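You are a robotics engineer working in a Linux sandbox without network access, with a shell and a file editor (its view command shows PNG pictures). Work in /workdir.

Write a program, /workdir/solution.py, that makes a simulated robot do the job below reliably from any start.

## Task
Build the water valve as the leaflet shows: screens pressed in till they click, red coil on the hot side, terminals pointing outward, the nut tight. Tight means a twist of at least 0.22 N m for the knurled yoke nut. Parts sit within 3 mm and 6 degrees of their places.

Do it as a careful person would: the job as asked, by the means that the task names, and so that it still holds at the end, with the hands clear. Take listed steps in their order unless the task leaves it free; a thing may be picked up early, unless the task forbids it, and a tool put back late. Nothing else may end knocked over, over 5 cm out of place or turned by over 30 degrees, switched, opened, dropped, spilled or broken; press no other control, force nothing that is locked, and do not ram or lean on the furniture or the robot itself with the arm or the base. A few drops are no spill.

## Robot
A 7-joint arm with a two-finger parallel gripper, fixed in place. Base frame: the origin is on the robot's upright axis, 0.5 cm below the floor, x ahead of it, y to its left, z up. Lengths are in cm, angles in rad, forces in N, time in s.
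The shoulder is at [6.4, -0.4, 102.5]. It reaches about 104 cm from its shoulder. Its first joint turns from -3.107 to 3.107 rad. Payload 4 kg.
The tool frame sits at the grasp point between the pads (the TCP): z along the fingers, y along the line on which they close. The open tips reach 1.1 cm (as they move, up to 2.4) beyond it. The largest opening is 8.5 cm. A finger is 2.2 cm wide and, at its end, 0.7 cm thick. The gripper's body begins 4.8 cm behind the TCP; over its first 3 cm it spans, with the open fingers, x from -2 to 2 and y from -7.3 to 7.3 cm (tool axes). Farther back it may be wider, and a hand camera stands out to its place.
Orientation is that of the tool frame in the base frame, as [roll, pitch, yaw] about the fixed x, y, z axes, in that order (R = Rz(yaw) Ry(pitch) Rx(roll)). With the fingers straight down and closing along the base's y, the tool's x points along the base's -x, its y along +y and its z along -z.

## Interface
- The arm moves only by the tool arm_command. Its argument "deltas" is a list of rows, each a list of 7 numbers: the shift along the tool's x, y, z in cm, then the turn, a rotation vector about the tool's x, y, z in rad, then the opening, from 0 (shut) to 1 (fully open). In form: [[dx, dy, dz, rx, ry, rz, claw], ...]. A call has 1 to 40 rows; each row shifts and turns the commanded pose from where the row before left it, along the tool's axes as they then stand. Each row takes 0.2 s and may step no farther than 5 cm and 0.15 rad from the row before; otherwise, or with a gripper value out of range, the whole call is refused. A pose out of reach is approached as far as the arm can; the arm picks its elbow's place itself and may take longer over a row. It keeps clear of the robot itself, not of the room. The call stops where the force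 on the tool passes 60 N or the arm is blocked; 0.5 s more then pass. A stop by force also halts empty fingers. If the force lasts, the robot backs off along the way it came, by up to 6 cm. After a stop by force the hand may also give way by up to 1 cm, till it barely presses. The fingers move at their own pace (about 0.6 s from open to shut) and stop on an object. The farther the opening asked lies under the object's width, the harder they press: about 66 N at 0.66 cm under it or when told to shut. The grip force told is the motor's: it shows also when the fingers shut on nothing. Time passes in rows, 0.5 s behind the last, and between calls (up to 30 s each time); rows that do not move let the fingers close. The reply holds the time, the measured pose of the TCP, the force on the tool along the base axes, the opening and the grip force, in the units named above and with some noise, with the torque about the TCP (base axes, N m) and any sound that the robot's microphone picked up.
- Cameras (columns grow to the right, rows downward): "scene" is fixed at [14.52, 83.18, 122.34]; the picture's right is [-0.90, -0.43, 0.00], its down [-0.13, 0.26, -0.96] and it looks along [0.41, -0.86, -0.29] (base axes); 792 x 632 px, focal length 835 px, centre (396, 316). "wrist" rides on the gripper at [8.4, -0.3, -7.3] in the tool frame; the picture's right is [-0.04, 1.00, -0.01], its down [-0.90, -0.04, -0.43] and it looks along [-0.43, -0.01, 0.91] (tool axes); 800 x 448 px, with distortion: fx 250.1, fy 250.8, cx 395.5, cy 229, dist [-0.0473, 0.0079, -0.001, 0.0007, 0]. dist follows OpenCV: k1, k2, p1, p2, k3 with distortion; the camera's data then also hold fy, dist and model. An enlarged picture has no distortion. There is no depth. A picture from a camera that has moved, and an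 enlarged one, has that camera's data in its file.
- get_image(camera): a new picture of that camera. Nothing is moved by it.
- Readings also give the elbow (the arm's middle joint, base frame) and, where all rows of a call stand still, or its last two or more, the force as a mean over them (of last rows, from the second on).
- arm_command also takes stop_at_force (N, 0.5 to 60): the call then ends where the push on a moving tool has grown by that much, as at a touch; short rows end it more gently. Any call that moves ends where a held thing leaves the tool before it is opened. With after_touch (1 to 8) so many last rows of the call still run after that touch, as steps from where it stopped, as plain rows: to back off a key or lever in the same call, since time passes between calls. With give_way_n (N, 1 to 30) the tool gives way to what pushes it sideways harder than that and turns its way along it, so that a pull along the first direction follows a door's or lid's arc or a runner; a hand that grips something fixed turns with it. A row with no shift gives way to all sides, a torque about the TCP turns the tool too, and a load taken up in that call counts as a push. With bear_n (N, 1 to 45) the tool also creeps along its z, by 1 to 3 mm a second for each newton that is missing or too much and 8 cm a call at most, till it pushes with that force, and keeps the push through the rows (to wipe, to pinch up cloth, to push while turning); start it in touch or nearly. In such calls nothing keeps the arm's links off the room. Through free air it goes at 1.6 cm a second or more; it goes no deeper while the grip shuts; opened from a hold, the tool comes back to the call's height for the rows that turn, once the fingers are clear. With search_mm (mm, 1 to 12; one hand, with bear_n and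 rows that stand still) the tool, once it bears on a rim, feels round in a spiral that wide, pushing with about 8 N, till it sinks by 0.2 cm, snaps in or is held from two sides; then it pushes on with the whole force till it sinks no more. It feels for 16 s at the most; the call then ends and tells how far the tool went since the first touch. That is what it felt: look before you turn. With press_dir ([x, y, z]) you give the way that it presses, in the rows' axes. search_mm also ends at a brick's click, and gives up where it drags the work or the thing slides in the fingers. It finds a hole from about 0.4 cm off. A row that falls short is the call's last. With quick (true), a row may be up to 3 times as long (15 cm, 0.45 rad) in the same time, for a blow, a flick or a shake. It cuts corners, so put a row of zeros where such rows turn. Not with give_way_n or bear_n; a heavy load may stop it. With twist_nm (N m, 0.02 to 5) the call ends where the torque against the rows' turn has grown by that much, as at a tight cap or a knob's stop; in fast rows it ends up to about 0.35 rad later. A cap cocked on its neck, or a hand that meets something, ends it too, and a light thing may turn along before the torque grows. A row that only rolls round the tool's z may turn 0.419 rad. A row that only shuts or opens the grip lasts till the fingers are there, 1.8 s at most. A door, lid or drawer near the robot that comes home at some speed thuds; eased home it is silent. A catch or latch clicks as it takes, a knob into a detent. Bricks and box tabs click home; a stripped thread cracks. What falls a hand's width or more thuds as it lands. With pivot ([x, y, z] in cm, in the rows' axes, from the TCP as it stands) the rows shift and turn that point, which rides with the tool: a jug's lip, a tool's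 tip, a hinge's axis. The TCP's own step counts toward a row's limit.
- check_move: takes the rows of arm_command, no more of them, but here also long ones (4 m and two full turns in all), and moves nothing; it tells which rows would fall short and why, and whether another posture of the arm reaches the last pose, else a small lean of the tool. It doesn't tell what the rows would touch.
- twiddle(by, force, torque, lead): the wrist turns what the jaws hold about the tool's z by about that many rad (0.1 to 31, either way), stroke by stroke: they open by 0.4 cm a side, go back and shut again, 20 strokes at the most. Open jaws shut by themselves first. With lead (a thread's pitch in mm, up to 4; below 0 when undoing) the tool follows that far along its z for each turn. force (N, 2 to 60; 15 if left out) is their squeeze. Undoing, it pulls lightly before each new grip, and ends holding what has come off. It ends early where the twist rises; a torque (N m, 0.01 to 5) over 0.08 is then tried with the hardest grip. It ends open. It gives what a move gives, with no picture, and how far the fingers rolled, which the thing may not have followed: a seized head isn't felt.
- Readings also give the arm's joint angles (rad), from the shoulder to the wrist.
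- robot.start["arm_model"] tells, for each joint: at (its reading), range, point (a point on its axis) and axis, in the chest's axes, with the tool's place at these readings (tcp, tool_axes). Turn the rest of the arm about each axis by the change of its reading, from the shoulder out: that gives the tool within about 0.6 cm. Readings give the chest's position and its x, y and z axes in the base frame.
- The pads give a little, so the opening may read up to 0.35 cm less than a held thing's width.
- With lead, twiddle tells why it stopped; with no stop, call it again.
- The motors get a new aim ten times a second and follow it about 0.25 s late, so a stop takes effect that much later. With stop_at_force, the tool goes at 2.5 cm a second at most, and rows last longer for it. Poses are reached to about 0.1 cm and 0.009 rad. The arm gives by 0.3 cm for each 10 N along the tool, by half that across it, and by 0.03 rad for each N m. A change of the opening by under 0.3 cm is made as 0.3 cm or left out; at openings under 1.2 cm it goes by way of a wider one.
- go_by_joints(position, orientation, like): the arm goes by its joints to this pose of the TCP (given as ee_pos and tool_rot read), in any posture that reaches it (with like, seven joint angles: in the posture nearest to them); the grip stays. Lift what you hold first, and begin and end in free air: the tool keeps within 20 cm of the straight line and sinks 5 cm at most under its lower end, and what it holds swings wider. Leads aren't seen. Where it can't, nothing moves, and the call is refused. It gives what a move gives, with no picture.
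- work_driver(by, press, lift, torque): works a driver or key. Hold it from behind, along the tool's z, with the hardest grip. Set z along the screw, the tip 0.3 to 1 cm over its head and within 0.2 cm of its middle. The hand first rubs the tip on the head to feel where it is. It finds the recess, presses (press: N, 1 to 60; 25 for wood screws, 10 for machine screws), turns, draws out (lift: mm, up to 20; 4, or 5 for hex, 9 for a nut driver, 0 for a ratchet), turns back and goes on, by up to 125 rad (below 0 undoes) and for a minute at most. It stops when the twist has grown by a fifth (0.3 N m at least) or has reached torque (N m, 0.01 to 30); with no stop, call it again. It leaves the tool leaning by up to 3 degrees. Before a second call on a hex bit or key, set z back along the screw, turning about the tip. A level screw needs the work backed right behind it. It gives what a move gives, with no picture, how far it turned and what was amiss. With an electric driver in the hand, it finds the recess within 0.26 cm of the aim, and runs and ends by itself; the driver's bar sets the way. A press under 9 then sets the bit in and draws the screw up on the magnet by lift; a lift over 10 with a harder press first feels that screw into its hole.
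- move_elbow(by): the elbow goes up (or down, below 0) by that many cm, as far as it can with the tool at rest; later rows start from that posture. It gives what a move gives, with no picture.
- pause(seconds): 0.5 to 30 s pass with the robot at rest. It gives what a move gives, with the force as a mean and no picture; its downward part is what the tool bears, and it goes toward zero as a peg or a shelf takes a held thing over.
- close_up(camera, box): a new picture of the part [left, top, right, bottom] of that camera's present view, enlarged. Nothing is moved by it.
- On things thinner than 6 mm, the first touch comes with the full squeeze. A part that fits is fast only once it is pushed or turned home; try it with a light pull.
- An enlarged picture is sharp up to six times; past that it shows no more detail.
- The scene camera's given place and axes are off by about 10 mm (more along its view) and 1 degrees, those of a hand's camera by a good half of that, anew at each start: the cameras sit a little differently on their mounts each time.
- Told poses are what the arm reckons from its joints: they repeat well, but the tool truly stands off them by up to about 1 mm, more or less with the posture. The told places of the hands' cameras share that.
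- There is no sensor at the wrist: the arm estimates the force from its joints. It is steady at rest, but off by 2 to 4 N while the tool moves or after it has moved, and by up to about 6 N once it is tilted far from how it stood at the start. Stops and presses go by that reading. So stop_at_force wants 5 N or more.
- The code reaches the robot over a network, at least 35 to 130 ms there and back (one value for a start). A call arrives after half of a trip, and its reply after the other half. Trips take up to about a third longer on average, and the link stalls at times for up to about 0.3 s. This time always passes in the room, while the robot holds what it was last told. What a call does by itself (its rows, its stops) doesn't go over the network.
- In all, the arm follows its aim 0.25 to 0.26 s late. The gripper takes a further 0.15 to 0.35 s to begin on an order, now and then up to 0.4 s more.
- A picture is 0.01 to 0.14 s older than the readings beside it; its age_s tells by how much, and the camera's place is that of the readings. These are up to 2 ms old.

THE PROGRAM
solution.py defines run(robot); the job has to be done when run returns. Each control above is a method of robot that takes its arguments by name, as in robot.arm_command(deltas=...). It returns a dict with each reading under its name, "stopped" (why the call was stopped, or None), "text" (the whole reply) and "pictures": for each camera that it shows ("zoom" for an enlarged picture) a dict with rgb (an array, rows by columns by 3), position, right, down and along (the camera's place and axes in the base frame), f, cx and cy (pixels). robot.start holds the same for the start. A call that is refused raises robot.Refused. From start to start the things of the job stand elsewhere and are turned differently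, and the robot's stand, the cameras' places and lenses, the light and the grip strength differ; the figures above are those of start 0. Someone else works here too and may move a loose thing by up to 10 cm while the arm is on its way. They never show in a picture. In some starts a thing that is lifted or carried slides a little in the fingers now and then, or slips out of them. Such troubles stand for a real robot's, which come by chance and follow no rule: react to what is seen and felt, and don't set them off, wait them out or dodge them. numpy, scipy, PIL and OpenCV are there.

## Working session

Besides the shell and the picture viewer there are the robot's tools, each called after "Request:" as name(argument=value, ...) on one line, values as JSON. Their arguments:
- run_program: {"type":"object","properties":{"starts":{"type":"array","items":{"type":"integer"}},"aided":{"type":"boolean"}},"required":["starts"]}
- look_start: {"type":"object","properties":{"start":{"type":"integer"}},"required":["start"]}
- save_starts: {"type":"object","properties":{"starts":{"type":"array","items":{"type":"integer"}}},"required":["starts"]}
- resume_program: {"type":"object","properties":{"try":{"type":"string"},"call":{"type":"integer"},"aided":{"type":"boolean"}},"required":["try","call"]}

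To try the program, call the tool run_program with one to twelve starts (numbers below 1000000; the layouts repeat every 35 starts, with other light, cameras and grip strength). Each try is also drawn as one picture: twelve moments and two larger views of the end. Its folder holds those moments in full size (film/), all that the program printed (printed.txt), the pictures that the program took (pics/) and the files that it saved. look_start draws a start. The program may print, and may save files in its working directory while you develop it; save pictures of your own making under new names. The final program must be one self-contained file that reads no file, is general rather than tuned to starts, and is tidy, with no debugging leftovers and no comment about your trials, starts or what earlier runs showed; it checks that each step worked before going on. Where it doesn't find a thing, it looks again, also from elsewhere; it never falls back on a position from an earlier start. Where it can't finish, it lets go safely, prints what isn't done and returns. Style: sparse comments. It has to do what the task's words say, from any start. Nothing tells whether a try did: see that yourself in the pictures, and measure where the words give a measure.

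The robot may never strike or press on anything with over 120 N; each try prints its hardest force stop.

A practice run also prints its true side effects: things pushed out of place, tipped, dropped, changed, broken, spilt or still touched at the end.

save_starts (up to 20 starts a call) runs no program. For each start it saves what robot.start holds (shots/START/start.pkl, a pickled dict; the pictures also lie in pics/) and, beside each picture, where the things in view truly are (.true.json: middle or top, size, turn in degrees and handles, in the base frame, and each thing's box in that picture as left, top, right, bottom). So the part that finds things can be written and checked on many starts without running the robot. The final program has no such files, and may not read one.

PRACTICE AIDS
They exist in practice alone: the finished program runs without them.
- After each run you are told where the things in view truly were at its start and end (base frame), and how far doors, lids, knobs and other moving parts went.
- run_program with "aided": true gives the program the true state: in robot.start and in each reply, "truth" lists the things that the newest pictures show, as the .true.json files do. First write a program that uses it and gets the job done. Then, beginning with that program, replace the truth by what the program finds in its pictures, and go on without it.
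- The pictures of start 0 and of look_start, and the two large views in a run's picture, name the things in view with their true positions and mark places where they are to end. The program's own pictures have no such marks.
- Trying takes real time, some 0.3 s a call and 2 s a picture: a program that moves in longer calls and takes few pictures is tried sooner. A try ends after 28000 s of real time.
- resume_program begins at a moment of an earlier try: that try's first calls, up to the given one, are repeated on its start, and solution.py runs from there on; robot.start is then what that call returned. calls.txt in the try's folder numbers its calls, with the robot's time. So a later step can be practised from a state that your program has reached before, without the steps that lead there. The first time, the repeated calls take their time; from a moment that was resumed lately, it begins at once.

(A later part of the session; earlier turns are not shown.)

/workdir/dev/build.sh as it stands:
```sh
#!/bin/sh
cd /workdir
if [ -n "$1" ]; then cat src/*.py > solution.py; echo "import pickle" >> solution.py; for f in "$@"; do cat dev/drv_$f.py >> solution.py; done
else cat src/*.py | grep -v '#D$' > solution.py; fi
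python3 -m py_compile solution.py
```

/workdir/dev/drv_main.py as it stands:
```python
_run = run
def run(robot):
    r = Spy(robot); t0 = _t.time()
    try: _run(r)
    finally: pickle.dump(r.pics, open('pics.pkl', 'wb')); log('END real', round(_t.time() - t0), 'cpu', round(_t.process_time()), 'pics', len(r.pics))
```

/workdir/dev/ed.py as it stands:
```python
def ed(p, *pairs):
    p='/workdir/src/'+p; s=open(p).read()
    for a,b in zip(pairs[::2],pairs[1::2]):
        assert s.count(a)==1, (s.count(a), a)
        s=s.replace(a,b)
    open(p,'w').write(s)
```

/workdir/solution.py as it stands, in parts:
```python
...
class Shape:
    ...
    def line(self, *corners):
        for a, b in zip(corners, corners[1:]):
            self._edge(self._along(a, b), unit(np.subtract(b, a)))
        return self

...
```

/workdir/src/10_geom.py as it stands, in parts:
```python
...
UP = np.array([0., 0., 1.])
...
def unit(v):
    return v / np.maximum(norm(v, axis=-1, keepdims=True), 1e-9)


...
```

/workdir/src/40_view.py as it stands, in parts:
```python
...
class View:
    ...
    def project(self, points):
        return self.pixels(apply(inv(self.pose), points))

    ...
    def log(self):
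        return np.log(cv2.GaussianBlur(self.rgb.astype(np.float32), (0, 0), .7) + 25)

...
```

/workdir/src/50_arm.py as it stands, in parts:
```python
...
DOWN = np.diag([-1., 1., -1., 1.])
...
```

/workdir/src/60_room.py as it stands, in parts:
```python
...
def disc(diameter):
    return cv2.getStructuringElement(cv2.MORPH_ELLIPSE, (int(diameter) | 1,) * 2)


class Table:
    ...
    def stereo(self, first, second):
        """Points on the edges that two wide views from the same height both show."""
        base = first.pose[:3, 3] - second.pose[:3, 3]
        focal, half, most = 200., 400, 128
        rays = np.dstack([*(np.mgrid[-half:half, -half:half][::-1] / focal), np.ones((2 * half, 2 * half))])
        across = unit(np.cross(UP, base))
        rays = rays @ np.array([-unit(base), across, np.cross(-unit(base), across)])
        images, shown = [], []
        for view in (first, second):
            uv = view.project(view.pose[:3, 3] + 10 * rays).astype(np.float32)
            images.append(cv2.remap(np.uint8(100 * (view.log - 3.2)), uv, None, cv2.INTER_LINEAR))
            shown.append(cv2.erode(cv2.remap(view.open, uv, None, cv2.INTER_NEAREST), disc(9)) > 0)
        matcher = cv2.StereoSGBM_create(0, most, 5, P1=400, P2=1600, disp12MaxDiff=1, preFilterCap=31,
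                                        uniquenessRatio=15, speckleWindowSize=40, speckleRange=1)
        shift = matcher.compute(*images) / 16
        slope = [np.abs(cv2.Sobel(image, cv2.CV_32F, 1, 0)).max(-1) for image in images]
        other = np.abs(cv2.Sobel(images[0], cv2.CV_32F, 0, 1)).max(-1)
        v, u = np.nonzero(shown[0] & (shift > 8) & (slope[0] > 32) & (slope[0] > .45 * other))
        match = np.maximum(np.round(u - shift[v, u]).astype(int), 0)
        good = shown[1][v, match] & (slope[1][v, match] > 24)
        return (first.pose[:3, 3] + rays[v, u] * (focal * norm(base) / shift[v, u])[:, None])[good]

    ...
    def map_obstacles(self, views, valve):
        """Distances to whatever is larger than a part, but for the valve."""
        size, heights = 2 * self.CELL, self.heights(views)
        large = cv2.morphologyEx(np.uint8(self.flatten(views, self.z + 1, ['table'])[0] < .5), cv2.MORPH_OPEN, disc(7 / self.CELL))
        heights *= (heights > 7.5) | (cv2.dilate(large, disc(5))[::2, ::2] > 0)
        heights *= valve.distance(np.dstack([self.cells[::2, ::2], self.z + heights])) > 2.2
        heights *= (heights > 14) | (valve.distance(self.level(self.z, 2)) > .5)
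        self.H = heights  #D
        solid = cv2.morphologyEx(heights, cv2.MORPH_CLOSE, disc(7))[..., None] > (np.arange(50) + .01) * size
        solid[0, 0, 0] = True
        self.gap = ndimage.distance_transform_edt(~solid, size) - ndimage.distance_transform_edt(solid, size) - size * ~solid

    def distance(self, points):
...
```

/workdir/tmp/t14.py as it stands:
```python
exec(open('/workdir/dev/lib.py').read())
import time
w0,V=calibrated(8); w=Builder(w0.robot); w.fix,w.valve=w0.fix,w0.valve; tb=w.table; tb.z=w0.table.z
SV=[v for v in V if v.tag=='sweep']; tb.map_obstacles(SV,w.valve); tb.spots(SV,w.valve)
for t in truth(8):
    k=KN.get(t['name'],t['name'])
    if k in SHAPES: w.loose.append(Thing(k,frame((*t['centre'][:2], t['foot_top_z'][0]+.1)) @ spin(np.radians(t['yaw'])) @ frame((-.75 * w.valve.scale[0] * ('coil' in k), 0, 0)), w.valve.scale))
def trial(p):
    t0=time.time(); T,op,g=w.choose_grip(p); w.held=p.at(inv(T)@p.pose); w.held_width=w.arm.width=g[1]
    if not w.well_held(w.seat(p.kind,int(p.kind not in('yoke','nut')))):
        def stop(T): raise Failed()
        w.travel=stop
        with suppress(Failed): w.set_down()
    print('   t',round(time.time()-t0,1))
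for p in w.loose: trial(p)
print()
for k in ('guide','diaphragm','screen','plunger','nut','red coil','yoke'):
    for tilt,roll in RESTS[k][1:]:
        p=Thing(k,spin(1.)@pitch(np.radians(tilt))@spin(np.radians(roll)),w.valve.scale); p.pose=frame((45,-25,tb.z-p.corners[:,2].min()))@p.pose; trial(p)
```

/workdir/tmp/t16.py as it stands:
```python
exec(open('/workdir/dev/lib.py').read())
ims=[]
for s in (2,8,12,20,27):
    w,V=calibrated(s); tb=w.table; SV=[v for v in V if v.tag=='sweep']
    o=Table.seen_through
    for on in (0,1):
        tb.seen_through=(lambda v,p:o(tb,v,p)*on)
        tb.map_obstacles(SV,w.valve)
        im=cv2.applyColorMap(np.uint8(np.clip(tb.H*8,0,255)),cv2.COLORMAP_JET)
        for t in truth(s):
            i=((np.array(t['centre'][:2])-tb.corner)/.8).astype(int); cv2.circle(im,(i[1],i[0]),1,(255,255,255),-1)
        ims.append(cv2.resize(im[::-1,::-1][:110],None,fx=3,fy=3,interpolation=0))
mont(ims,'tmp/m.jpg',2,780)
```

```bash
cd /workdir && python3 - <<'E'
exec(open('/workdir/dev/ed.py').read())
ed('60_room.py','''        solid = cv2.morphologyEx(heights, cv2.MORPH_CLOSE, disc(7))[..., None] > (np.arange(50) + .01) * size
        solid[0, 0, 0] = True
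        self.gap = ndimage.distance_transform_edt(~solid, size) - ndimage.distance_transform_edt(solid, size) - size * ~solid
''','''        levels = np.arange(50, dtype=np.float32)[:, None, None]
        solid = np.uint8(cv2.morphologyEx(heights, cv2.MORPH_CLOSE, disc(7)) > (levels + .01) * size)
        outside, inside = (np.array([cv2.distanceTransform(layer, cv2.DIST_L2, 5) for layer in mask]).clip(0, 99)
                           for mask in (1 - solid, solid))
        outside = np.array([np.hypot(outside, levels - level).min(0) for level in levels])
        self.gap = np.moveaxis(np.maximum(outside - 1, 0) - inside, 0, -1) * size
''',
'''        rays = np.dstack([*(np.mgrid[-half:half, -half:half][::-1] / focal), np.ones((2 * half, 2 * half))])
        across = unit(np.cross(UP, base))
        rays = rays @ np.array([-unit(base), across, np.cross(-unit(base), across)])
        images, shown = [], []
        for view in (first, second):
            uv = view.project(view.pose[:3, 3] + 10 * rays).astype(np.float32)
''','''        across = unit(np.cross(UP, base))
        axes = np.array([-unit(base), across, np.cross(-unit(base), across)])

        def rays(v, u):
            return np.stack([(u - half) / focal, (v - half) / focal, np.ones(u.shape)], -1) @ axes

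        images, shown = [], []
        for view in (first, second):
            uv = view.project(view.pose[:3, 3] + 10 * rays(*np.mgrid[1.5:2 * half:4, 1.5:2 * half:4]))
            uv = cv2.resize(np.float32(uv), None, fx=4, fy=4)
''',"first.pose[:3, 3] + rays[v, u] *","first.pose[:3, 3] + rays(v, u) *")
E
python3 tmp/t19.py; sed -i 's/for on in (0,1):/for on in (1,):/' tmp/t16.py; python3 tmp/t16.py; python3 tmp/t14.py | head -14 | cut -c1-150; dev/build.sh log main
```

```text
base 79 79 0.5
views 133 133 1.0
heights 267 253 17.8
map 282 266 36.2
64
spots 311 294 38.2
grip diaphragm0:0.00@[46.2 39.1 74.7] cost 0.0 0.0 w 1.2694616050764667 z [ 0.  0. -1.] x [0.717 0.697 0.   ]
well held? -0.15 -0.15
   t 0.3
grip plunger0:0.00@[64.5 21.6 75.7] cost 0.0 0.0 w 0.6982038827920567 z [ 0.  0. -1.] x [0.938 0.347 0.   ]
well held? -0.15 -0.15
   t 0.3
grip guide0:0.00@[43.1 10.1 76.5] cost 0.0 0.0 w 1.2694616050764667 z [ 0.  0. -1.] x [0.965 0.263 0.   ]
well held? -0.15 -0.15
   t 0.5
grip red coil0:0.00@[55.1 -4.6 75.6] cost 10.56 5.08 w 4.7604810190367495 z [ 0.135 -0.427 -0.894] x [-0.031  0.9   -0.435]
well held? 127.71 0.15
SET DOWN red coil0:0.00@[ 44.  -22.   75.1] -2.76 [-0.361 -0.266 -0.894] [ 0.841  0.322 -0.435]
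   t 3.7
grip diaphragm0:0.00@[92.1 18.3 74.7] cost 4.63 3.76 w 1.2694616050764667 z [ 0.728 -0.472 -0.498] x [ 0.417 -0.271  0.867]
```

View /workdir/tmp/m.jpg

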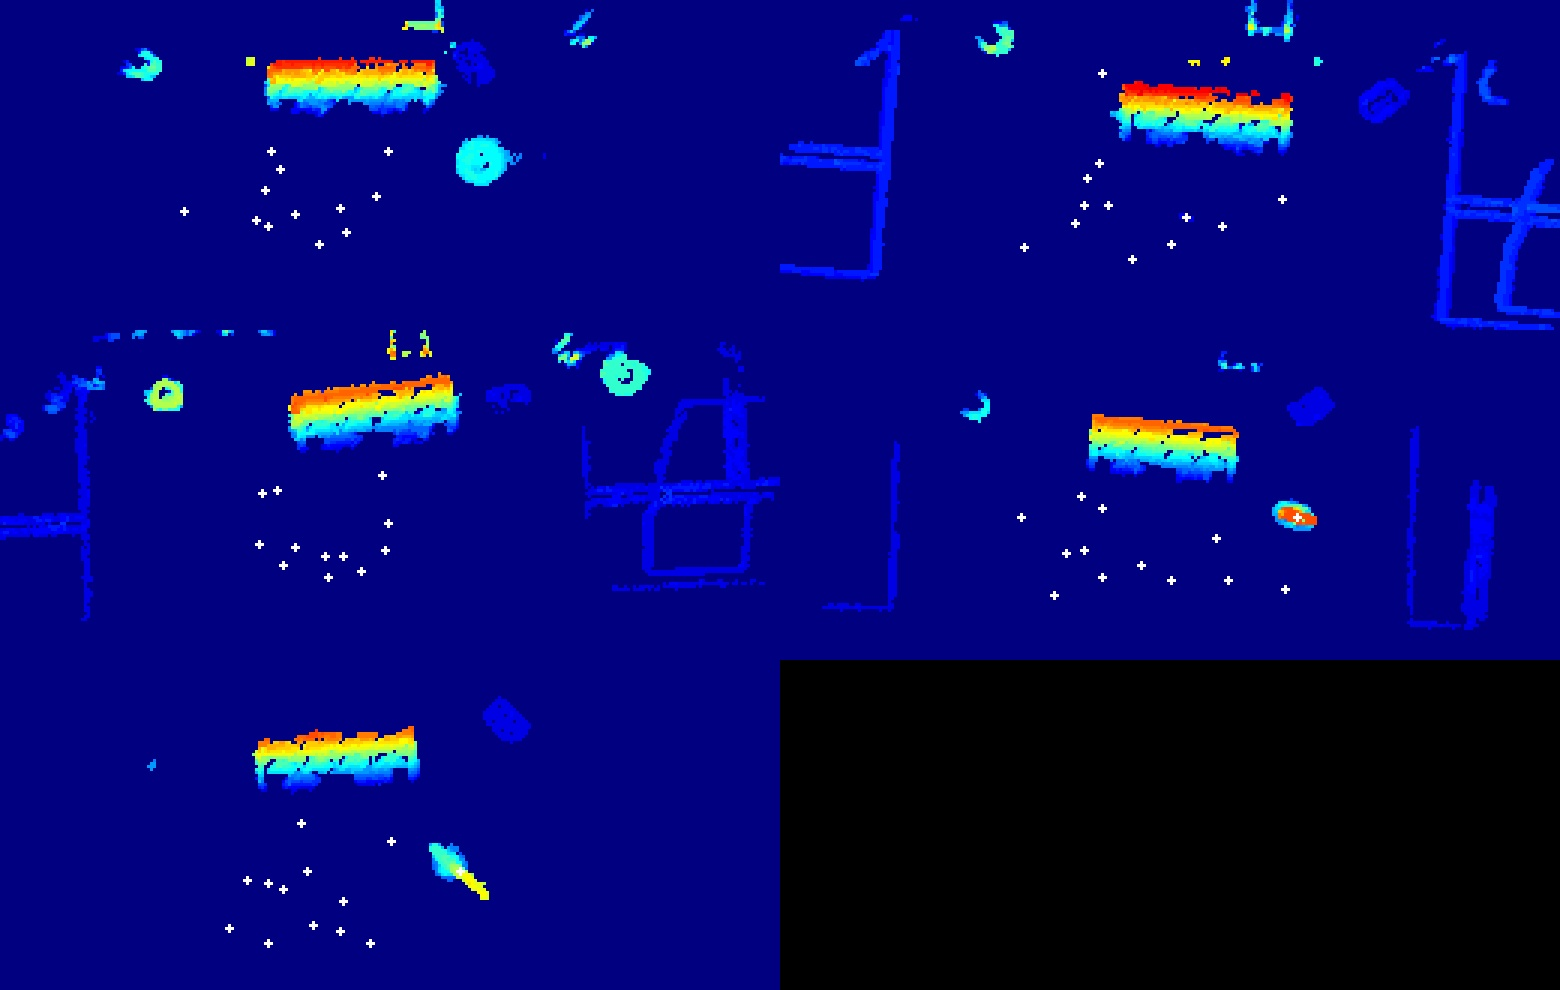

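```bash
cd /workdir && cat > dev/sum.sh <<'E'
#!/bin/bash
# usage: dev/sum.sh RUN
for d in $(ls -d /workdir/runs/$1_start* | sort -V); do
echo "== $(basename $d) $(tail -1 $d/log.txt | cut -c1-60) | $(tail -1 $d/printed.txt 2>/dev/null| cut -c1-90) | guesses $(grep -c ^guess $d/log.txt) | $(grep ^TWIST $d/log.txt | cut -d[ -f1 | tr '\n' ' ')"
awk '/^=====/{st=$2 $3 $4} /^MISHAP|^SET DOWN|^askew|^lowered [123]|REFUSED|^POSTURE|heard: (thud|crack)/{print "   " NR, st, substr($0,1,110)}' $d/log.txt | head -${2:-14}
done
E
chmod +x dev/sum.sh; sed -i "s/'pics', len(r.pics))/'pics', len(r.pics), 'MB', __import__('resource').getrusage(0).ru_maxrss \/\/ 1024)/" dev/drv_main.py; dev/build.sh log main
```

```text
(no output)
```

Request:
run_program(starts=[0,1,2,3,4,5,6,7,8,9], aided=true)

```text
start 0: the program ran to its end; ended at 980 s after 492 calls; force stops 0; side effects: none; picture: runs/014_start0/film.png
truly, at the start (base frame, cm): diaphragm middle [54.8, 17.2, 83.9], turned -107.0 degrees; plunger middle [65.3, 16.4, 84.8], turned -107.0 degrees; plunger guide middle [47.4, 0.9, 85.8], turned 127.0 degrees; red coil middle [45.2, 21.0, 84.3], turned 14.0 degrees; diaphragm middle [73.8, 27.0, 83.9], turned 17.0 degrees; plunger middle [67.4, 12.3, 84.8], turned -13.0 degrees; plunger guide middle [52.9, 38.5, 85.8], turned -124.0 degrees; blue coil middle [45.6, 34.3, 84.3], turned -75.0 degrees; coil yoke middle [57.7, -17.6, 83.6], turned 168.0 degrees; inlet screen middle [57.3, -27.1, 84.1], turned -111.0 degrees; inlet screen middle [48.2, -25.2, 84.1], turned 40.0 degrees; knurled yoke nut middle [48.1, 13.3, 84.3], turned -58.0 degrees
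truly, at the end (base frame, cm): plunger guide middle [63.7, 3.0, 89.0], turned -148.0 degrees; red coil middle [63.8, 3.7, 89.4], turned 85.0 degrees; plunger guide middle [63.1, -3.3, 89.0], turned 95.0 degrees; blue coil middle [63.1, -4.1, 89.4], turned -96.0 degrees; coil yoke middle [63.4, -0.1, 91.2], turned -96.0 degrees; inlet screen middle [57.6, -2.7, 88.4], turned 84.0 degrees; inlet screen middle [58.3, 3.5, 88.4], turned 84.0 degrees; knurled yoke nut middle [63.4, -0.2, 92.1], turned 61.0 degrees; plunger rack middle [66.3, 14.4, 83.8], turned -63.0 degrees

start 1: the program ran to its end; ended at 882 s after 464 calls; force stops 0; side effects: none; picture: runs/014_start1/film.png
truly, at the start (base frame, cm): diaphragm middle [53.2, 26.0, 70.7], turned 156.0 degrees; plunger middle [46.8, 7.0, 71.6], turned 157.0 degrees; plunger guide middle [42.0, 21.1, 72.5], turned -108.0 degrees; red coil middle [45.3, 13.9, 71.2], turned 111.0 degrees; diaphragm middle [81.5, 21.7, 70.7], turned -77.0 degrees; plunger middle [46.2, 3.0, 71.6], turned 63.0 degrees; plunger guide middle [70.1, 5.4, 72.5], turned -132.0 degrees; blue coil middle [41.9, -15.5, 71.2], turned 23.0 degrees; coil yoke middle [44.8, -8.6, 70.5], turned -20.0 degrees; inlet screen middle [69.9, 18.0, 70.9], turned -46.0 degrees; inlet screen middle [51.3, -16.5, 70.9], turned 174.0 degrees; knurled yoke nut middle [54.6, -23.6, 71.1], turned 21.0 degrees; wood stain tin middle [59.2, -38.2, 75.5], turned 47.0 degrees; plunger rack middle [46.5, 5.0, 70.6], turned -99.0 degrees
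truly, at the end (base frame, cm): plunger guide middle [64.1, -8.9, 75.6], turned 127.0 degrees; red coil middle [64.5, -2.7, 76.0], turned 85.0 degrees; diaphragm middle [64.5, -3.4, 73.5], turned 89.0 degrees; plunger guide middle [64.5, -3.4, 75.6], turned -77.0 degrees; blue coil middle [64.0, -9.6, 76.0], turned -95.0 degrees; coil yoke middle [64.3, -6.2, 77.7], turned 86.0 degrees; inlet screen middle [59.2, -8.5, 75.0], turned -95.0 degrees; inlet screen middle [59.7, -3.0, 75.0], turned -95.0 degrees; knurled yoke nut middle [64.3, -6.2, 78.6], turned -1.0 degrees; plunger rack middle [46.5, 5.0, 70.6], turned -99.0 degrees

start 2: the program ran to its end; ended at 798 s after 401 calls; force stops 0; side effects: none; picture: runs/014_start2/film.png
truly, at the start (base frame, cm): diaphragm middle [61.4, 33.2, 76.1], turned -78.0 degrees; plunger middle [52.8, 36.0, 77.1], turned -71.0 degrees; plunger guide middle [66.6, 29.2, 78.1], turned -145.0 degrees; red coil middle [50.3, 11.4, 76.6], turned 146.0 degrees; diaphragm middle [55.2, 54.9, 76.1], turned 171.0 degrees; plunger middle [51.9, 32.1, 77.1], turned -5.0 degrees; plunger guide middle [55.0, 25.0, 78.1], turned -108.0 degrees; blue coil middle [71.7, 0.2, 76.6], turned 61.0 degrees; coil yoke middle [59.2, 3.5, 75.9], turned -68.0 degrees; inlet screen middle [71.9, 31.9, 76.3], turned -160.0 degrees; inlet screen middle [56.6, 13.0, 76.3], turned 117.0 degrees; knurled yoke nut middle [47.0, 19.1, 76.6], turned -110.0 degrees
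truly, at the end (base frame, cm): plunger guide middle [67.7, 17.3, 81.3], turned -85.0 degrees; red coil middle [67.7, 17.9, 81.8], turned 90.0 degrees; plunger guide middle [67.6, 11.7, 81.3], turned 132.0 degrees; blue coil middle [67.7, 11.1, 81.8], turned -90.0 degrees; coil yoke middle [67.7, 14.5, 83.6], turned 91.0 degrees; inlet screen middle [62.9, 11.8, 80.7], turned 89.0 degrees; inlet screen middle [63.0, 17.2, 80.7], turned -91.0 degrees; knurled yoke nut middle [67.7, 14.5, 84.6], turned -100.0 degrees; plunger rack middle [52.4, 34.1, 76.0], turned -103.0 degrees

start 3: the program ran to its end; ended at 1350 s after 790 calls; force stops 0; side effects: none; picture: runs/014_start3/film.png
truly, at the start (base frame, cm): diaphragm middle [55.4, 36.3, 82.3], turned -86.0 degrees; plunger middle [48.2, 24.2, 83.3], turned -77.0 degrees; plunger guide middle [43.5, 6.7, 84.3], turned 125.0 degrees; red coil middle [70.2, -20.6, 82.8], turned 125.0 degrees; diaphragm middle [67.2, -0.6, 82.3], turned -61.0 degrees; plunger middle [47.8, 19.4, 83.3], turned 59.0 degrees; plunger guide middle [74.3, 11.7, 84.3], turned -174.0 degrees; blue coil middle [63.4, 25.4, 82.8], turned 7.0 degrees; coil yoke middle [45.2, -0.8, 82.0], turned 49.0 degrees; inlet screen middle [69.8, 29.4, 82.5], turned -20.0 degrees; inlet screen middle [37.6, 21.4, 82.5], turned -13.0 degrees; knurled yoke nut middle [53.0, -12.9, 82.7], turned -62.0 degrees; plunger rack middle [48.0, 21.8, 82.1], turned -95.0 degrees; oil can middle [44.3, 55.1, 91.4], turned -109.0 degrees
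truly, at the end (base frame, cm): plunger guide middle [61.8, 6.2, 87.8], turned 25.0 degrees; red coil middle [61.1, 13.5, 88.2], turned 96.0 degrees; plunger guide middle [61.1, 12.7, 87.7], turned 131.0 degrees; blue coil middle [61.9, 5.5, 88.2], turned -85.0 degrees; coil yoke middle [61.5, 9.5, 90.1], turned 95.0 degrees; inlet screen middle [56.2, 5.6, 87.1], turned -83.0 degrees; inlet screen middle [55.4, 12.0, 87.1], turned 97.0 degrees; knurled yoke nut middle [61.4, 9.5, 91.1], turned -149.0 degrees; plunger rack middle [48.0, 21.8, 82.1], turned -95.0 degrees

start 4: the program ran to its end; ended at 1550 s after 931 calls; force stops 0; side effects: none; picture: runs/014_start4/film.png
truly, at the start (base frame, cm): diaphragm middle [72.8, 19.1, 66.5], turned 101.0 degrees; plunger middle [61.5, 27.3, 67.5], turned -98.0 degrees; plunger guide middle [70.5, 21.7, 66.6], turned 152.0 degrees; red coil middle [55.2, 18.4, 67.0], turned -31.0 degrees; diaphragm middle [55.0, 5.1, 66.5], turned 71.0 degrees; plunger middle [63.0, 23.4, 67.5], turned 56.0 degrees; plunger guide middle [73.7, 23.9, 68.4], turned 91.0 degrees; blue coil middle [68.9, -10.2, 67.0], turned 175.0 degrees; coil yoke middle [77.8, -17.5, 66.2], turned 146.0 degrees; inlet screen middle [56.6, 29.7, 66.7], turned -145.0 degrees; inlet screen middle [61.4, -3.3, 66.7], turned -154.0 degrees; knurled yoke nut middle [77.6, 28.2, 66.9], turned -140.0 degrees; plunger rack middle [62.2, 25.3, 66.4], turned -70.0 degrees
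truly, at the end (base frame, cm): plunger guide middle [74.1, 4.8, 71.6], turned 173.0 degrees; red coil middle [73.4, 11.2, 72.1], turned 95.0 degrees; plunger guide middle [73.6, 10.5, 71.6], turned 171.0 degrees; blue coil middle [74.2, 4.1, 72.1], turned -85.0 degrees; coil yoke middle [73.8, 7.6, 73.9], turned -85.0 degrees; inlet screen middle [69.2, 4.3, 71.0], turned 96.0 degrees; inlet screen middle [68.6, 9.9, 71.0], turned -84.0 degrees; knurled yoke nut middle [73.8, 7.6, 74.8], turned -124.0 degrees; plunger rack middle [62.2, 25.3, 66.4], turned -70.0 degrees

start 5: the program ran to its end; ended at 903 s after 459 calls; force stops 0; side effects: none; picture: runs/014_start5/film.png
truly, at the start (base frame, cm): diaphragm middle [46.4, -3.1, 78.1], turned 91.0 degrees; plunger middle [62.9, 22.3, 79.1], turned -27.0 degrees; plunger guide middle [47.4, 7.8, 80.0], turned -31.0 degrees; red coil middle [57.0, -22.4, 78.6], turned 94.0 degrees; diaphragm middle [65.1, -7.6, 78.1], turned 100.0 degrees; plunger middle [63.8, 18.0, 79.1], turned 66.0 degrees; plunger guide middle [76.3, 23.5, 80.0], turned -71.0 degrees; blue coil middle [53.6, 20.2, 78.6], turned 175.0 degrees; coil yoke middle [76.4, -15.2, 77.8], turned -175.0 degrees; inlet screen middle [78.7, 10.8, 78.3], turned -150.0 degrees; inlet screen middle [69.8, -11.7, 78.3], turned -140.0 degrees; knurled yoke nut middle [45.6, 19.7, 78.5], turned 111.0 degrees; spray bottle middle [70.2, -39.4, 90.3], turned 130.0 degrees
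truly, at the end (base frame, cm): plunger guide middle [66.3, 3.9, 83.3], turned -131.0 degrees; red coil middle [65.7, 10.5, 83.7], turned 95.0 degrees; plunger guide middle [65.8, 9.8, 83.3], turned -36.0 degrees; blue coil middle [66.4, 3.1, 83.7], turned -85.0 degrees; coil yoke middle [66.0, 6.7, 85.6], turned -85.0 degrees; inlet screen middle [60.7, 9.3, 82.7], turned -85.0 degrees; inlet screen middle [61.2, 3.4, 82.7], turned 95.0 degrees; knurled yoke nut middle [66.1, 6.8, 86.5], turned 73.0 degrees; plunger rack middle [63.3, 20.2, 78.0], turned -78.0 degrees

start 6: the program ran to its end; ended at 917 s after 463 calls; force stops 0; side effects: none; picture: runs/014_start6/film.png
truly, at the start (base frame, cm): diaphragm middle [42.7, -2.5, 74.0], turned 26.0 degrees; plunger middle [46.7, 13.0, 75.0], turned 99.0 degrees; plunger guide middle [74.0, 3.7, 76.0], turned 119.0 degrees; red coil middle [49.9, 1.1, 74.5], turned 40.0 degrees; diaphragm middle [70.6, 8.9, 74.0], turned -102.0 degrees; plunger middle [49.3, 8.7, 75.0], turned -81.0 degrees; plunger guide middle [73.4, 25.2, 76.0], turned 56.0 degrees; blue coil middle [66.1, 28.9, 74.5], turned 99.0 degrees; coil yoke middle [75.5, -11.5, 73.7], turned 50.0 degrees; inlet screen middle [59.8, 6.1, 74.1], turned 10.0 degrees; inlet screen middle [41.0, -25.3, 74.1], turned -117.0 degrees; knurled yoke nut middle [49.1, -21.8, 74.4], turned 34.0 degrees
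truly, at the end (base frame, cm): plunger guide middle [65.2, -2.5, 79.4], turned -158.0 degrees; red coil middle [65.2, -1.6, 79.9], turned 84.0 degrees; plunger guide middle [64.5, -9.4, 79.4], turned -58.0 degrees; blue coil middle [64.4, -10.3, 79.9], turned -95.0 degrees; coil yoke middle [64.7, -5.9, 81.8], turned 85.0 degrees; inlet screen middle [59.3, -1.9, 78.8], turned 84.0 degrees; inlet screen middle [58.5, -8.7, 78.8], turned -96.0 degrees; knurled yoke nut middle [64.8, -5.9, 82.8], turned -66.0 degrees; plunger rack middle [48.0, 10.8, 73.8], turned -59.0 degrees

start 7: the program ran to its end; ended at 898 s after 432 calls; force stops 0; side effects: none; picture: runs/014_start7/film.png
truly, at the start (base frame, cm): diaphragm middle [38.8, 16.5, 80.6], turned -144.0 degrees; plunger middle [33.0, 38.0, 81.6], turned -77.0 degrees; plunger guide middle [4.1, 32.2, 82.6], turned 108.0 degrees; red coil middle [30.3, 56.3, 81.1], turned 103.0 degrees; diaphragm middle [43.4, 10.3, 80.6], turned 77.0 degrees; plunger middle [34.0, 33.1, 81.6], turned -65.0 degrees; plunger guide middle [45.4, 42.9, 82.6], turned -173.0 degrees; blue coil middle [68.4, 9.7, 81.1], turned -125.0 degrees; coil yoke middle [31.4, 14.8, 80.3], turned 130.0 degrees; inlet screen middle [72.1, 7.2, 80.8], turned -112.0 degrees; inlet screen middle [51.2, 38.9, 80.8], turned 5.0 degrees; knurled yoke nut middle [37.1, 1.9, 81.1], turned 170.0 degrees; plunger rack middle [33.5, 35.6, 80.5], turned -79.0 degrees; lid middle [15.7, 65.7, 96.6], turned -10.0 degrees; penetrating oil can middle [15.7, 65.7, 88.7], turned -10.0 degrees
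truly, at the end (base frame, cm): plunger guide middle [54.6, 19.9, 86.0], turned -25.0 degrees; red coil middle [49.0, 25.3, 86.5], turned 136.0 degrees; plunger guide middle [49.6, 24.7, 86.0], turned -81.0 degrees; blue coil middle [55.3, 19.3, 86.5], turned -44.0 degrees; coil yoke middle [52.2, 22.3, 88.4], turned -44.0 degrees; inlet screen middle [50.5, 15.7, 85.4], turned 137.0 degrees; inlet screen middle [45.5, 20.3, 85.4], turned 137.0 degrees; knurled yoke nut middle [52.1, 22.4, 89.4], turned -62.0 degrees; plunger rack middle [33.5, 35.6, 80.5], turned -79.0 degrees

start 8: the program ran to its end; ended at 1240 s after 562 calls; force stops 0; side effects: none; picture: runs/014_start8/film.png
truly, at the start (base frame, cm): diaphragm middle [46.2, 39.1, 74.6], turned 97.0 degrees; plunger middle [64.5, 21.6, 75.6], turned 108.0 degrees; plunger guide middle [43.1, 10.1, 76.5], turned -167.0 degrees; red coil middle [54.3, -4.6, 75.5], turned -178.0 degrees; diaphragm middle [92.1, 18.3, 74.6], turned -91.0 degrees; plunger middle [68.0, 18.5, 75.6], turned -65.0 degrees; plunger guide middle [52.3, 25.3, 76.5], turned 10.0 degrees; blue coil middle [56.9, 22.7, 75.1], turned 149.0 degrees; coil yoke middle [58.9, -29.7, 74.4], turned -75.0 degrees; inlet screen middle [46.7, -0.5, 74.8], turned 56.0 degrees; inlet screen middle [57.1, 16.5, 74.8], turned 57.0 degrees; knurled yoke nut middle [51.8, -13.7, 75.0], turned 179.0 degrees
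truly, at the end (base frame, cm): plunger guide middle [64.8, 0.7, 79.8], turned -97.0 degrees; red coil middle [64.8, 1.4, 80.2], turned 86.0 degrees; diaphragm middle [64.9, 0.6, 77.6], turned -91.0 degrees; plunger guide middle [64.3, -5.8, 79.8], turned -114.0 degrees; blue coil middle [64.2, -6.5, 80.2], turned -94.0 degrees; coil yoke middle [64.5, -2.5, 82.0], turned 86.0 degrees; inlet screen middle [59.3, 1.0, 79.1], turned 86.0 degrees; inlet screen middle [58.8, -5.3, 79.1], turned -95.0 degrees; knurled yoke nut middle [64.6, -2.6, 82.9], turned -162.0 degrees; valve leaflet middle [81.8, -10.3, 88.0], turned -94.0 degrees

start 9: the program ran to its end; ended at 929 s after 461 calls; force stops 0; side effects: none; picture: runs/014_start9/film.png
truly, at the start (base frame, cm): diaphragm middle [72.3, 44.4, 76.0], turned 32.0 degrees; plunger middle [54.1, 39.4, 77.0], turned -164.0 degrees; plunger guide middle [46.8, 25.9, 77.9], turned -98.0 degrees; red coil middle [66.9, -3.8, 76.5], turned 99.0 degrees; diaphragm middle [78.4, 36.5, 76.0], turned 25.0 degrees; plunger middle [53.4, 34.8, 77.0], turned -8.0 degrees; plunger guide middle [42.6, 31.6, 77.9], turned 142.0 degrees; blue coil middle [52.5, 18.0, 76.5], turned -69.0 degrees; coil yoke middle [77.0, -5.6, 75.7], turned -74.0 degrees; inlet screen middle [72.6, 29.4, 76.2], turned -33.0 degrees; inlet screen middle [76.3, 16.6, 76.2], turned 173.0 degrees; knurled yoke nut middle [48.4, -4.1, 76.4], turned -175.0 degrees; lid middle [50.4, 51.5, 91.2], turned -34.0 degrees; plunger rack middle [53.7, 37.1, 75.9], turned -99.0 degrees; penetrating oil can middle [50.4, 51.5, 83.7], turned -34.0 degrees
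truly, at the end (base frame, cm): plunger guide middle [67.0, 20.1, 81.2], turned -32.0 degrees; red coil middle [66.8, 20.9, 81.6], turned 96.0 degrees; diaphragm middle [67.1, 20.2, 79.0], turned 18.0 degrees; plunger guide middle [67.6, 13.8, 81.2], turned 14.0 degrees; blue coil middle [67.7, 13.0, 81.7], turned -82.0 degrees; coil yoke middle [67.2, 17.0, 83.5], turned 97.0 degrees; inlet screen middle [61.5, 19.6, 80.6], turned 96.0 degrees; inlet screen middle [62.1, 13.3, 80.6], turned 95.0 degrees; knurled yoke nut middle [67.3, 17.0, 84.5], turned 164.0 degrees
```

```bash
cd /workdir; dev/sum.sh 014
```

```text
== 014_start0 END real 1092 cpu 68 pics 124 MB 334 |  | guesses 12 | TWIST 0.2 38  
   143 ('screen',1)None MISHAP the fingers did not close on the screen
   204 ('screen',1)None lowered 1 [0.012 0.013 0.608] [-0.3  0.1  1.4]
   207 ('screen',1)None lowered 2 [0.03  0.01  0.078] [0.8 0.8 5.4]
   248 ('screen',-1)None lowered 1 [ 0.024 -0.019  0.566] [-0.6  0.2  1.7]
   251 ('screen',-1)None lowered 2 [-0.02   0.03   0.116] [-1.4 -0.6  0.6]
   352 ('plunger',1)None lowered 1 [-0.001 -0.02   0.044] [-1.5 -0.7  5.3]
   524 ('yoke',0)None SET DOWN yoke0:0.00@[ 44.  -24.   83.6] -4.15 [-0.399  0.165 -0.902] [ 0.833 -0.345 -0.432]
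== 014_start1 END real 1018 cpu 68 pics 124 MB 337 |  | guesses 13 | TWIST 0.17 45  
   187 ('screen',-1)None lowered 1 [-0.017  0.009  0.543] [-1.7  0.5  1.4]
   190 ('screen',-1)None lowered 2 [ 0.06  -0.04   0.103] [-1.5  0.6  5. ]
   218 ('diaphragm',1)None SET DOWN diaphragm0:0.00@[62.  12.  70.8] -4.12 [ 0.132  0.319 -0.938] [0.359 0.867 0.345]
   338 ('plunger',-1)None lowered 1 [ 0.005 -0.038  0.025] [ 0.2 -0.3  1.6]
   499 ('nut',0)None MISHAP the fingers did not close on the nut
== 014_start2 END real 907 cpu 63 pics 105 MB 337 |  | guesses 11 | TWIST -0.25 26  
== 014_start3 END real 2245 cpu 89 pics 141 MB 338 |  | guesses 35 | TWIST 0.16 111  TWIST 0.12 111  TWIST 0.04 55  
   199 ('screen',-1)None lowered 1 [0.02  0.026 0.149] [-0.1  1.2  3.1]
   667 ('nut',0)None MISHAP the nut does not get tight
   739 ('nut',0)None MISHAP the nut was not found
   900 ('nut',0)the MISHAP the nut does not get tight
== 014_start4 END real 2159 cpu 112 pics 206 MB 340 |  | guesses 33 | TWIST 0.03 111  TWIST -0.1 111  TWIST -0.09 15  
   266 ('plunger',1)None MISHAP the fingers met something beside the plunger
   317 ('plunger',1)None MISHAP the fingers met something beside the plunger
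   383 ('plunger',1)None lowered 1 [ 0.056 -0.017  0.609] [ 1.3 -0.5 -0.7]
   386 ('plunger',1)None lowered 2 [ 0.     0.01  -0.281] [ 0.9 -1.1 -0.6]
   420 ('plunger',-1)None lowered 1 [ 0.02  -0.016 -0.008] [1.  0.3 0.8]
   440 ('guide',1)None SET DOWN guide0:0.00@[54.  36.  68.4] -3.89 [-0.344  0.832 -0.435] [-0.167  0.402  0.9  ]
   442 ('guide',1)None POSTURE 14.190449749058786 2.504065974076567 [-0.3, 1.71, -1.215, 1.11, 0.283, 1.031, 1.759]
   549 ('bluecoil',-1) # 396 arm_com 16  676.5 [71.92, -2.32, 79.18] F [1.1, -0.7, -3.9] Tz -0.06 w 2.04 0.0 q7 1.059 el 122 heard: t
   550 ('bluecoil',-1) MISHAP stopped in row 9: the held thing left the tool; the commanded pose is now the measured one
   631 ('yoke',0)None MISHAP the fingers did not close on the yoke
   712 ('nut',0)None SET DOWN nut0:0.00@[54. 36. 67.] -3.94 [ 0.21   0.21  -0.955] [0.675 0.675 0.297]
   901 ('nut',0)None MISHAP the nut does not get tight
   979 ('nut',0)None MISHAP stopped in row 15: the held thing left the tool; the commanded pose is now the measured one
   1140 ('nut',0)stopped MISHAP the nut does not get tight
== 014_start5 END real 1013 cpu 68 pics 123 MB 335 |  | guesses 12 | TWIST -0.11 36  
   194 ('screen',-1)None lowered 1 [-0.007  0.006  0.165] [-0.3  0.7  3.1]
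   398 ('redcoil',1) MISHAP the fingers did not close on the red coil
== 014_start6 END real 987 cpu 70 pics 124 MB 339 |  | guesses 14 | TWIST 0.09 25  
   195 ('screen',-1)None lowered 1 [-0.013  0.008  0.685] [ 3.2 -0.9  0.7]
   198 ('screen',-1)None lowered 2 [0.02  0.02  0.145] [ 1.2 -0.1  0.8]
   439 ('bluecoil',-1) # 317 arm_com 28  531.5 [65.09, 4.82, 86.7] F [1.4, 2.5, 0.8] Tz 0.03 w 2.6 0.0 q7 -0.215 el 130 heard: thud s
   440 ('bluecoil',-1) MISHAP stopped in row 18: the held thing left the tool; the commanded pose is now the measured one
   537 ('nut',0)None POSTURE 9.650002264817218 -1.9000000000000001 [0.199, 0.953, 1.204, 1.707, -0.958, 1.19, -1.103]
== 014_start7 END real 1016 cpu 62 pics 106 MB 335 |  | guesses 12 | TWIST 0.1 44  
   186 ('screen',-1)None lowered 1 [-0.016 -0.015  0.738] [ 1.8 -0.2  1.7]
   189 ('screen',-1)None lowered 2 [0.    0.    0.058] [-0.9  0.1  7.8]
   286 ('plunger',1)None lowered 1 [-0.006  0.015  0.746] [ 0.7  1.4 -1.1]
   289 ('plunger',1)None lowered 2 [-0.02   0.09  -0.014] [0.9 6.6 9.2]
   323 ('plunger',-1)None lowered 1 [0.044 0.022 0.824] [0.8 0.2 1.2]
   326 ('plunger',-1)None lowered 2 [0.    0.02  0.014] [0.5 0.6 5.3]
== 014_start8 END real 1337 cpu 136 pics 135 MB 335 |  | guesses 13 | TWIST 0.15 55  
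   161 ('screen',1)None lowered 1 [-0.005  0.008  0.643] [ 1.3  0.6 -0.6]
   164 ('screen',1)None lowered 2 [0.04  0.03  0.203] [3.4 0.2 1.9]
   203 ('screen',-1)None lowered 1 [-0.005 -0.009  0.196] [2.2 0.9 0.5]
   232 ('diaphragm',1)None SET DOWN diaphragm0:0.00@[56.  36.  74.6] -3.17 [ 0.613 -0.613 -0.498] [ 0.352 -0.352  0.867]
   436 ('redcoil',1) MISHAP the fingers met something beside the red coil
   456 ('redcoil',1) askew? red coil9:0.36@[64.7  0.6 80.9] [-0.114 -0.073  0.763]
   468 ('redcoil',1) MISHAP the fingers met something beside the red coil
   488 ('redcoil',1) askew? red coil9:0.35@[64.7  0.6 80.8] [-0.157 -0.034  0.666]
   500 ('redcoil',1) MISHAP the fingers met something beside the red coil
   520 ('redcoil',1) askew? red coil5:0.39@[64.8  0.8 81. ] [-0.037  0.151  0.855]
   541 ('redcoil',1) SET DOWN red coil0:0.00@[ 46. -24.  75.] -4.04 [ 0.    -0.428 -0.904] [ 0.     0.904 -0.428]
== 014_start9 END real 1104 cpu 67 pics 110 MB 333 |  | guesses 12 | TWIST 0.27 53  
   217 ('diaphragm',1)None SET DOWN diaphragm0:0.00@[50.  6. 76.] -3.39 [ 0.211 -0.211 -0.954] [ 0.675 -0.675  0.298]
   269 ('diaphragm',-1)None SET DOWN diaphragm0:0.00@[50.  6. 76.] -3.35 [ 0.208  0.208 -0.956] [0.676 0.676 0.294]
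   307 ('diaphragm',-1)None lowered 1 [0.069 0.093 0.441] [-0.5  2.   2.1]
   310 ('diaphragm',-1)None lowered 2 [ 0.     0.    -0.109] [-1.5  1.6  4.8]
```

```bash
cd /workdir; cp solution.py tmp/solution_014.py; cat > tmp/t20.py <<'E'
import numpy as np, cv2, glob, sys
rows=[]
for d in sorted(glob.glob(f'/workdir/runs/{sys.argv[1]}_start*')):
    L=open(d+'/log.txt').read().split('\n')
    for i,l in enumerate(L):
        if l.startswith('TWIST'):
            j=i-1; T=[]
            while L[j].startswith('#') and 'arm_com' in L[j]:
                T.append(float(L[j].split('Tz')[1].split()[0])); j-=1
            rows.append((d[-7:],T[::-1]))
im=np.full((110*len(rows),1100,3),255,np.uint8)
for r,(n,T) in enumerate(rows):
    y0=110*r+85
    for v in (0,.5,1): cv2.line(im,(0,int(y0-70*v)),(1100,int(y0-70*v)),(200,200,200) if v else (0,0,0),1)
    cv2.line(im,(8*18,y0-80),(8*18,y0+20),(0,200,0),1)
    cv2.polylines(im,[np.int32([(8*i+4,y0-70*t) for i,t in enumerate(T)])],False,(0,0,255),1,cv2.LINE_AA); cv2.putText(im,n,(1020,y0-55),0,.5,(255,0,0),1)
cv2.imwrite('/workdir/tmp/m.jpg',im)
E
python3 tmp/t20.py 014; grep -ho "heard: [a-z ,]*" runs/014_*/log.txt | sort | uniq -c; grep -n "^NUT\|twiddle" runs/014_start3/log.txt runs/014_start4/log.txt | sed 's/F \[.*q7//; s/{.*}//' | cut -c1-170
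```

```text
     17 heard: snap
      3 heard: snap stopped in row 
      2 heard: thud stopped in row 
runs/014_start3/log.txt:509:# 365 twiddle 0  685.7 [61.45, 9.48, 94.17]  -2.89 el 133 fingers rolled: 17.279 strokes: 6
runs/014_start3/log.txt:516:NUT 0.5344186460165901 None
runs/014_start3/log.txt:518:# 368 twiddle 0  759.4 [61.43, 9.41, 94.05]  -2.831 el 133 fingers rolled: 16.93 strokes: 6
runs/014_start3/log.txt:525:NUT 0.27445400083917093 None
runs/014_start3/log.txt:527:# 371 twiddle 0  826.9 [61.5, 9.43, 93.89]  -0.614 el 135 fingers rolled: 11.205 strokes: 6 stopped: the twist at the wrist rose to the torque
runs/014_start3/log.txt:534:NUT 0.05006770295881324 the twist at the wrist rose to the torque asked for
runs/014_start3/log.txt:760:# 563 twiddle 0  1094.0 [61.37, 9.45, 93.77]  -0.545 el 135 fingers rolled: 1.536 strokes: 4 stopped: the twist at the wrist rose to the torqu
runs/014_start3/log.txt:767:NUT 0.06151426619408085 the twist at the wrist rose to the torque asked for
runs/014_start3/log.txt:921:# 709 twiddle 0  1262.7 [61.42, 9.46, 93.71]  0.927 el 134 fingers rolled: 0.017 strokes: 2 stopped: the twist at the wrist rose to the torque
runs/014_start3/log.txt:928:NUT 0.03330077798064224 the twist at the wrist rose to the torque asked for
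runs/014_start4/log.txt:743:# 541 twiddle 0  972.2 [73.79, 7.54, 77.9]  -2.777 el 118 fingers rolled: 17.104 strokes: 6
runs/014_start4/log.txt:750:NUT 0.40165839090856537 None
runs/014_start4/log.txt:752:# 544 twiddle 0  1044.3 [73.78, 7.56, 77.67]  -2.787 el 118 fingers rolled: 16.755 strokes: 6
runs/014_start4/log.txt:759:NUT 0.08802498360596189 None
runs/014_start4/log.txt:761:# 547 twiddle 0  1069.6 [73.82, 7.56, 77.29]  -1.25 el 119 fingers rolled: 2.059 strokes: 3 stopped: it turns too hard, or the strokes slip, a
runs/014_start4/log.txt:768:NUT 0.04705200206574034 it turns too hard, or the strokes slip, at about 0.43 N m
runs/014_start4/log.txt:1000:# 744 twiddle 0  1335.4 [73.81, 7.6, 77.66]  0.993 el 118 stops so far: 1 fingers rolled: 0.0 strokes: 2 stopped: the twist at the wrist rose
runs/014_start4/log.txt:1007:NUT 0.11992091638053637 the twist at the wrist rose to the torque asked for
runs/014_start4/log.txt:1161:# 890 twiddle 0  1503.0 [73.83, 7.7, 77.62]  1.007 el 118 stops so far: 1 fingers rolled: 0.017 strokes: 2 stopped: the twist at the wrist ro
runs/014_start4/log.txt:1168:NUT 0.04407877057290932 the twist at the wrist rose to the torque asked for
```

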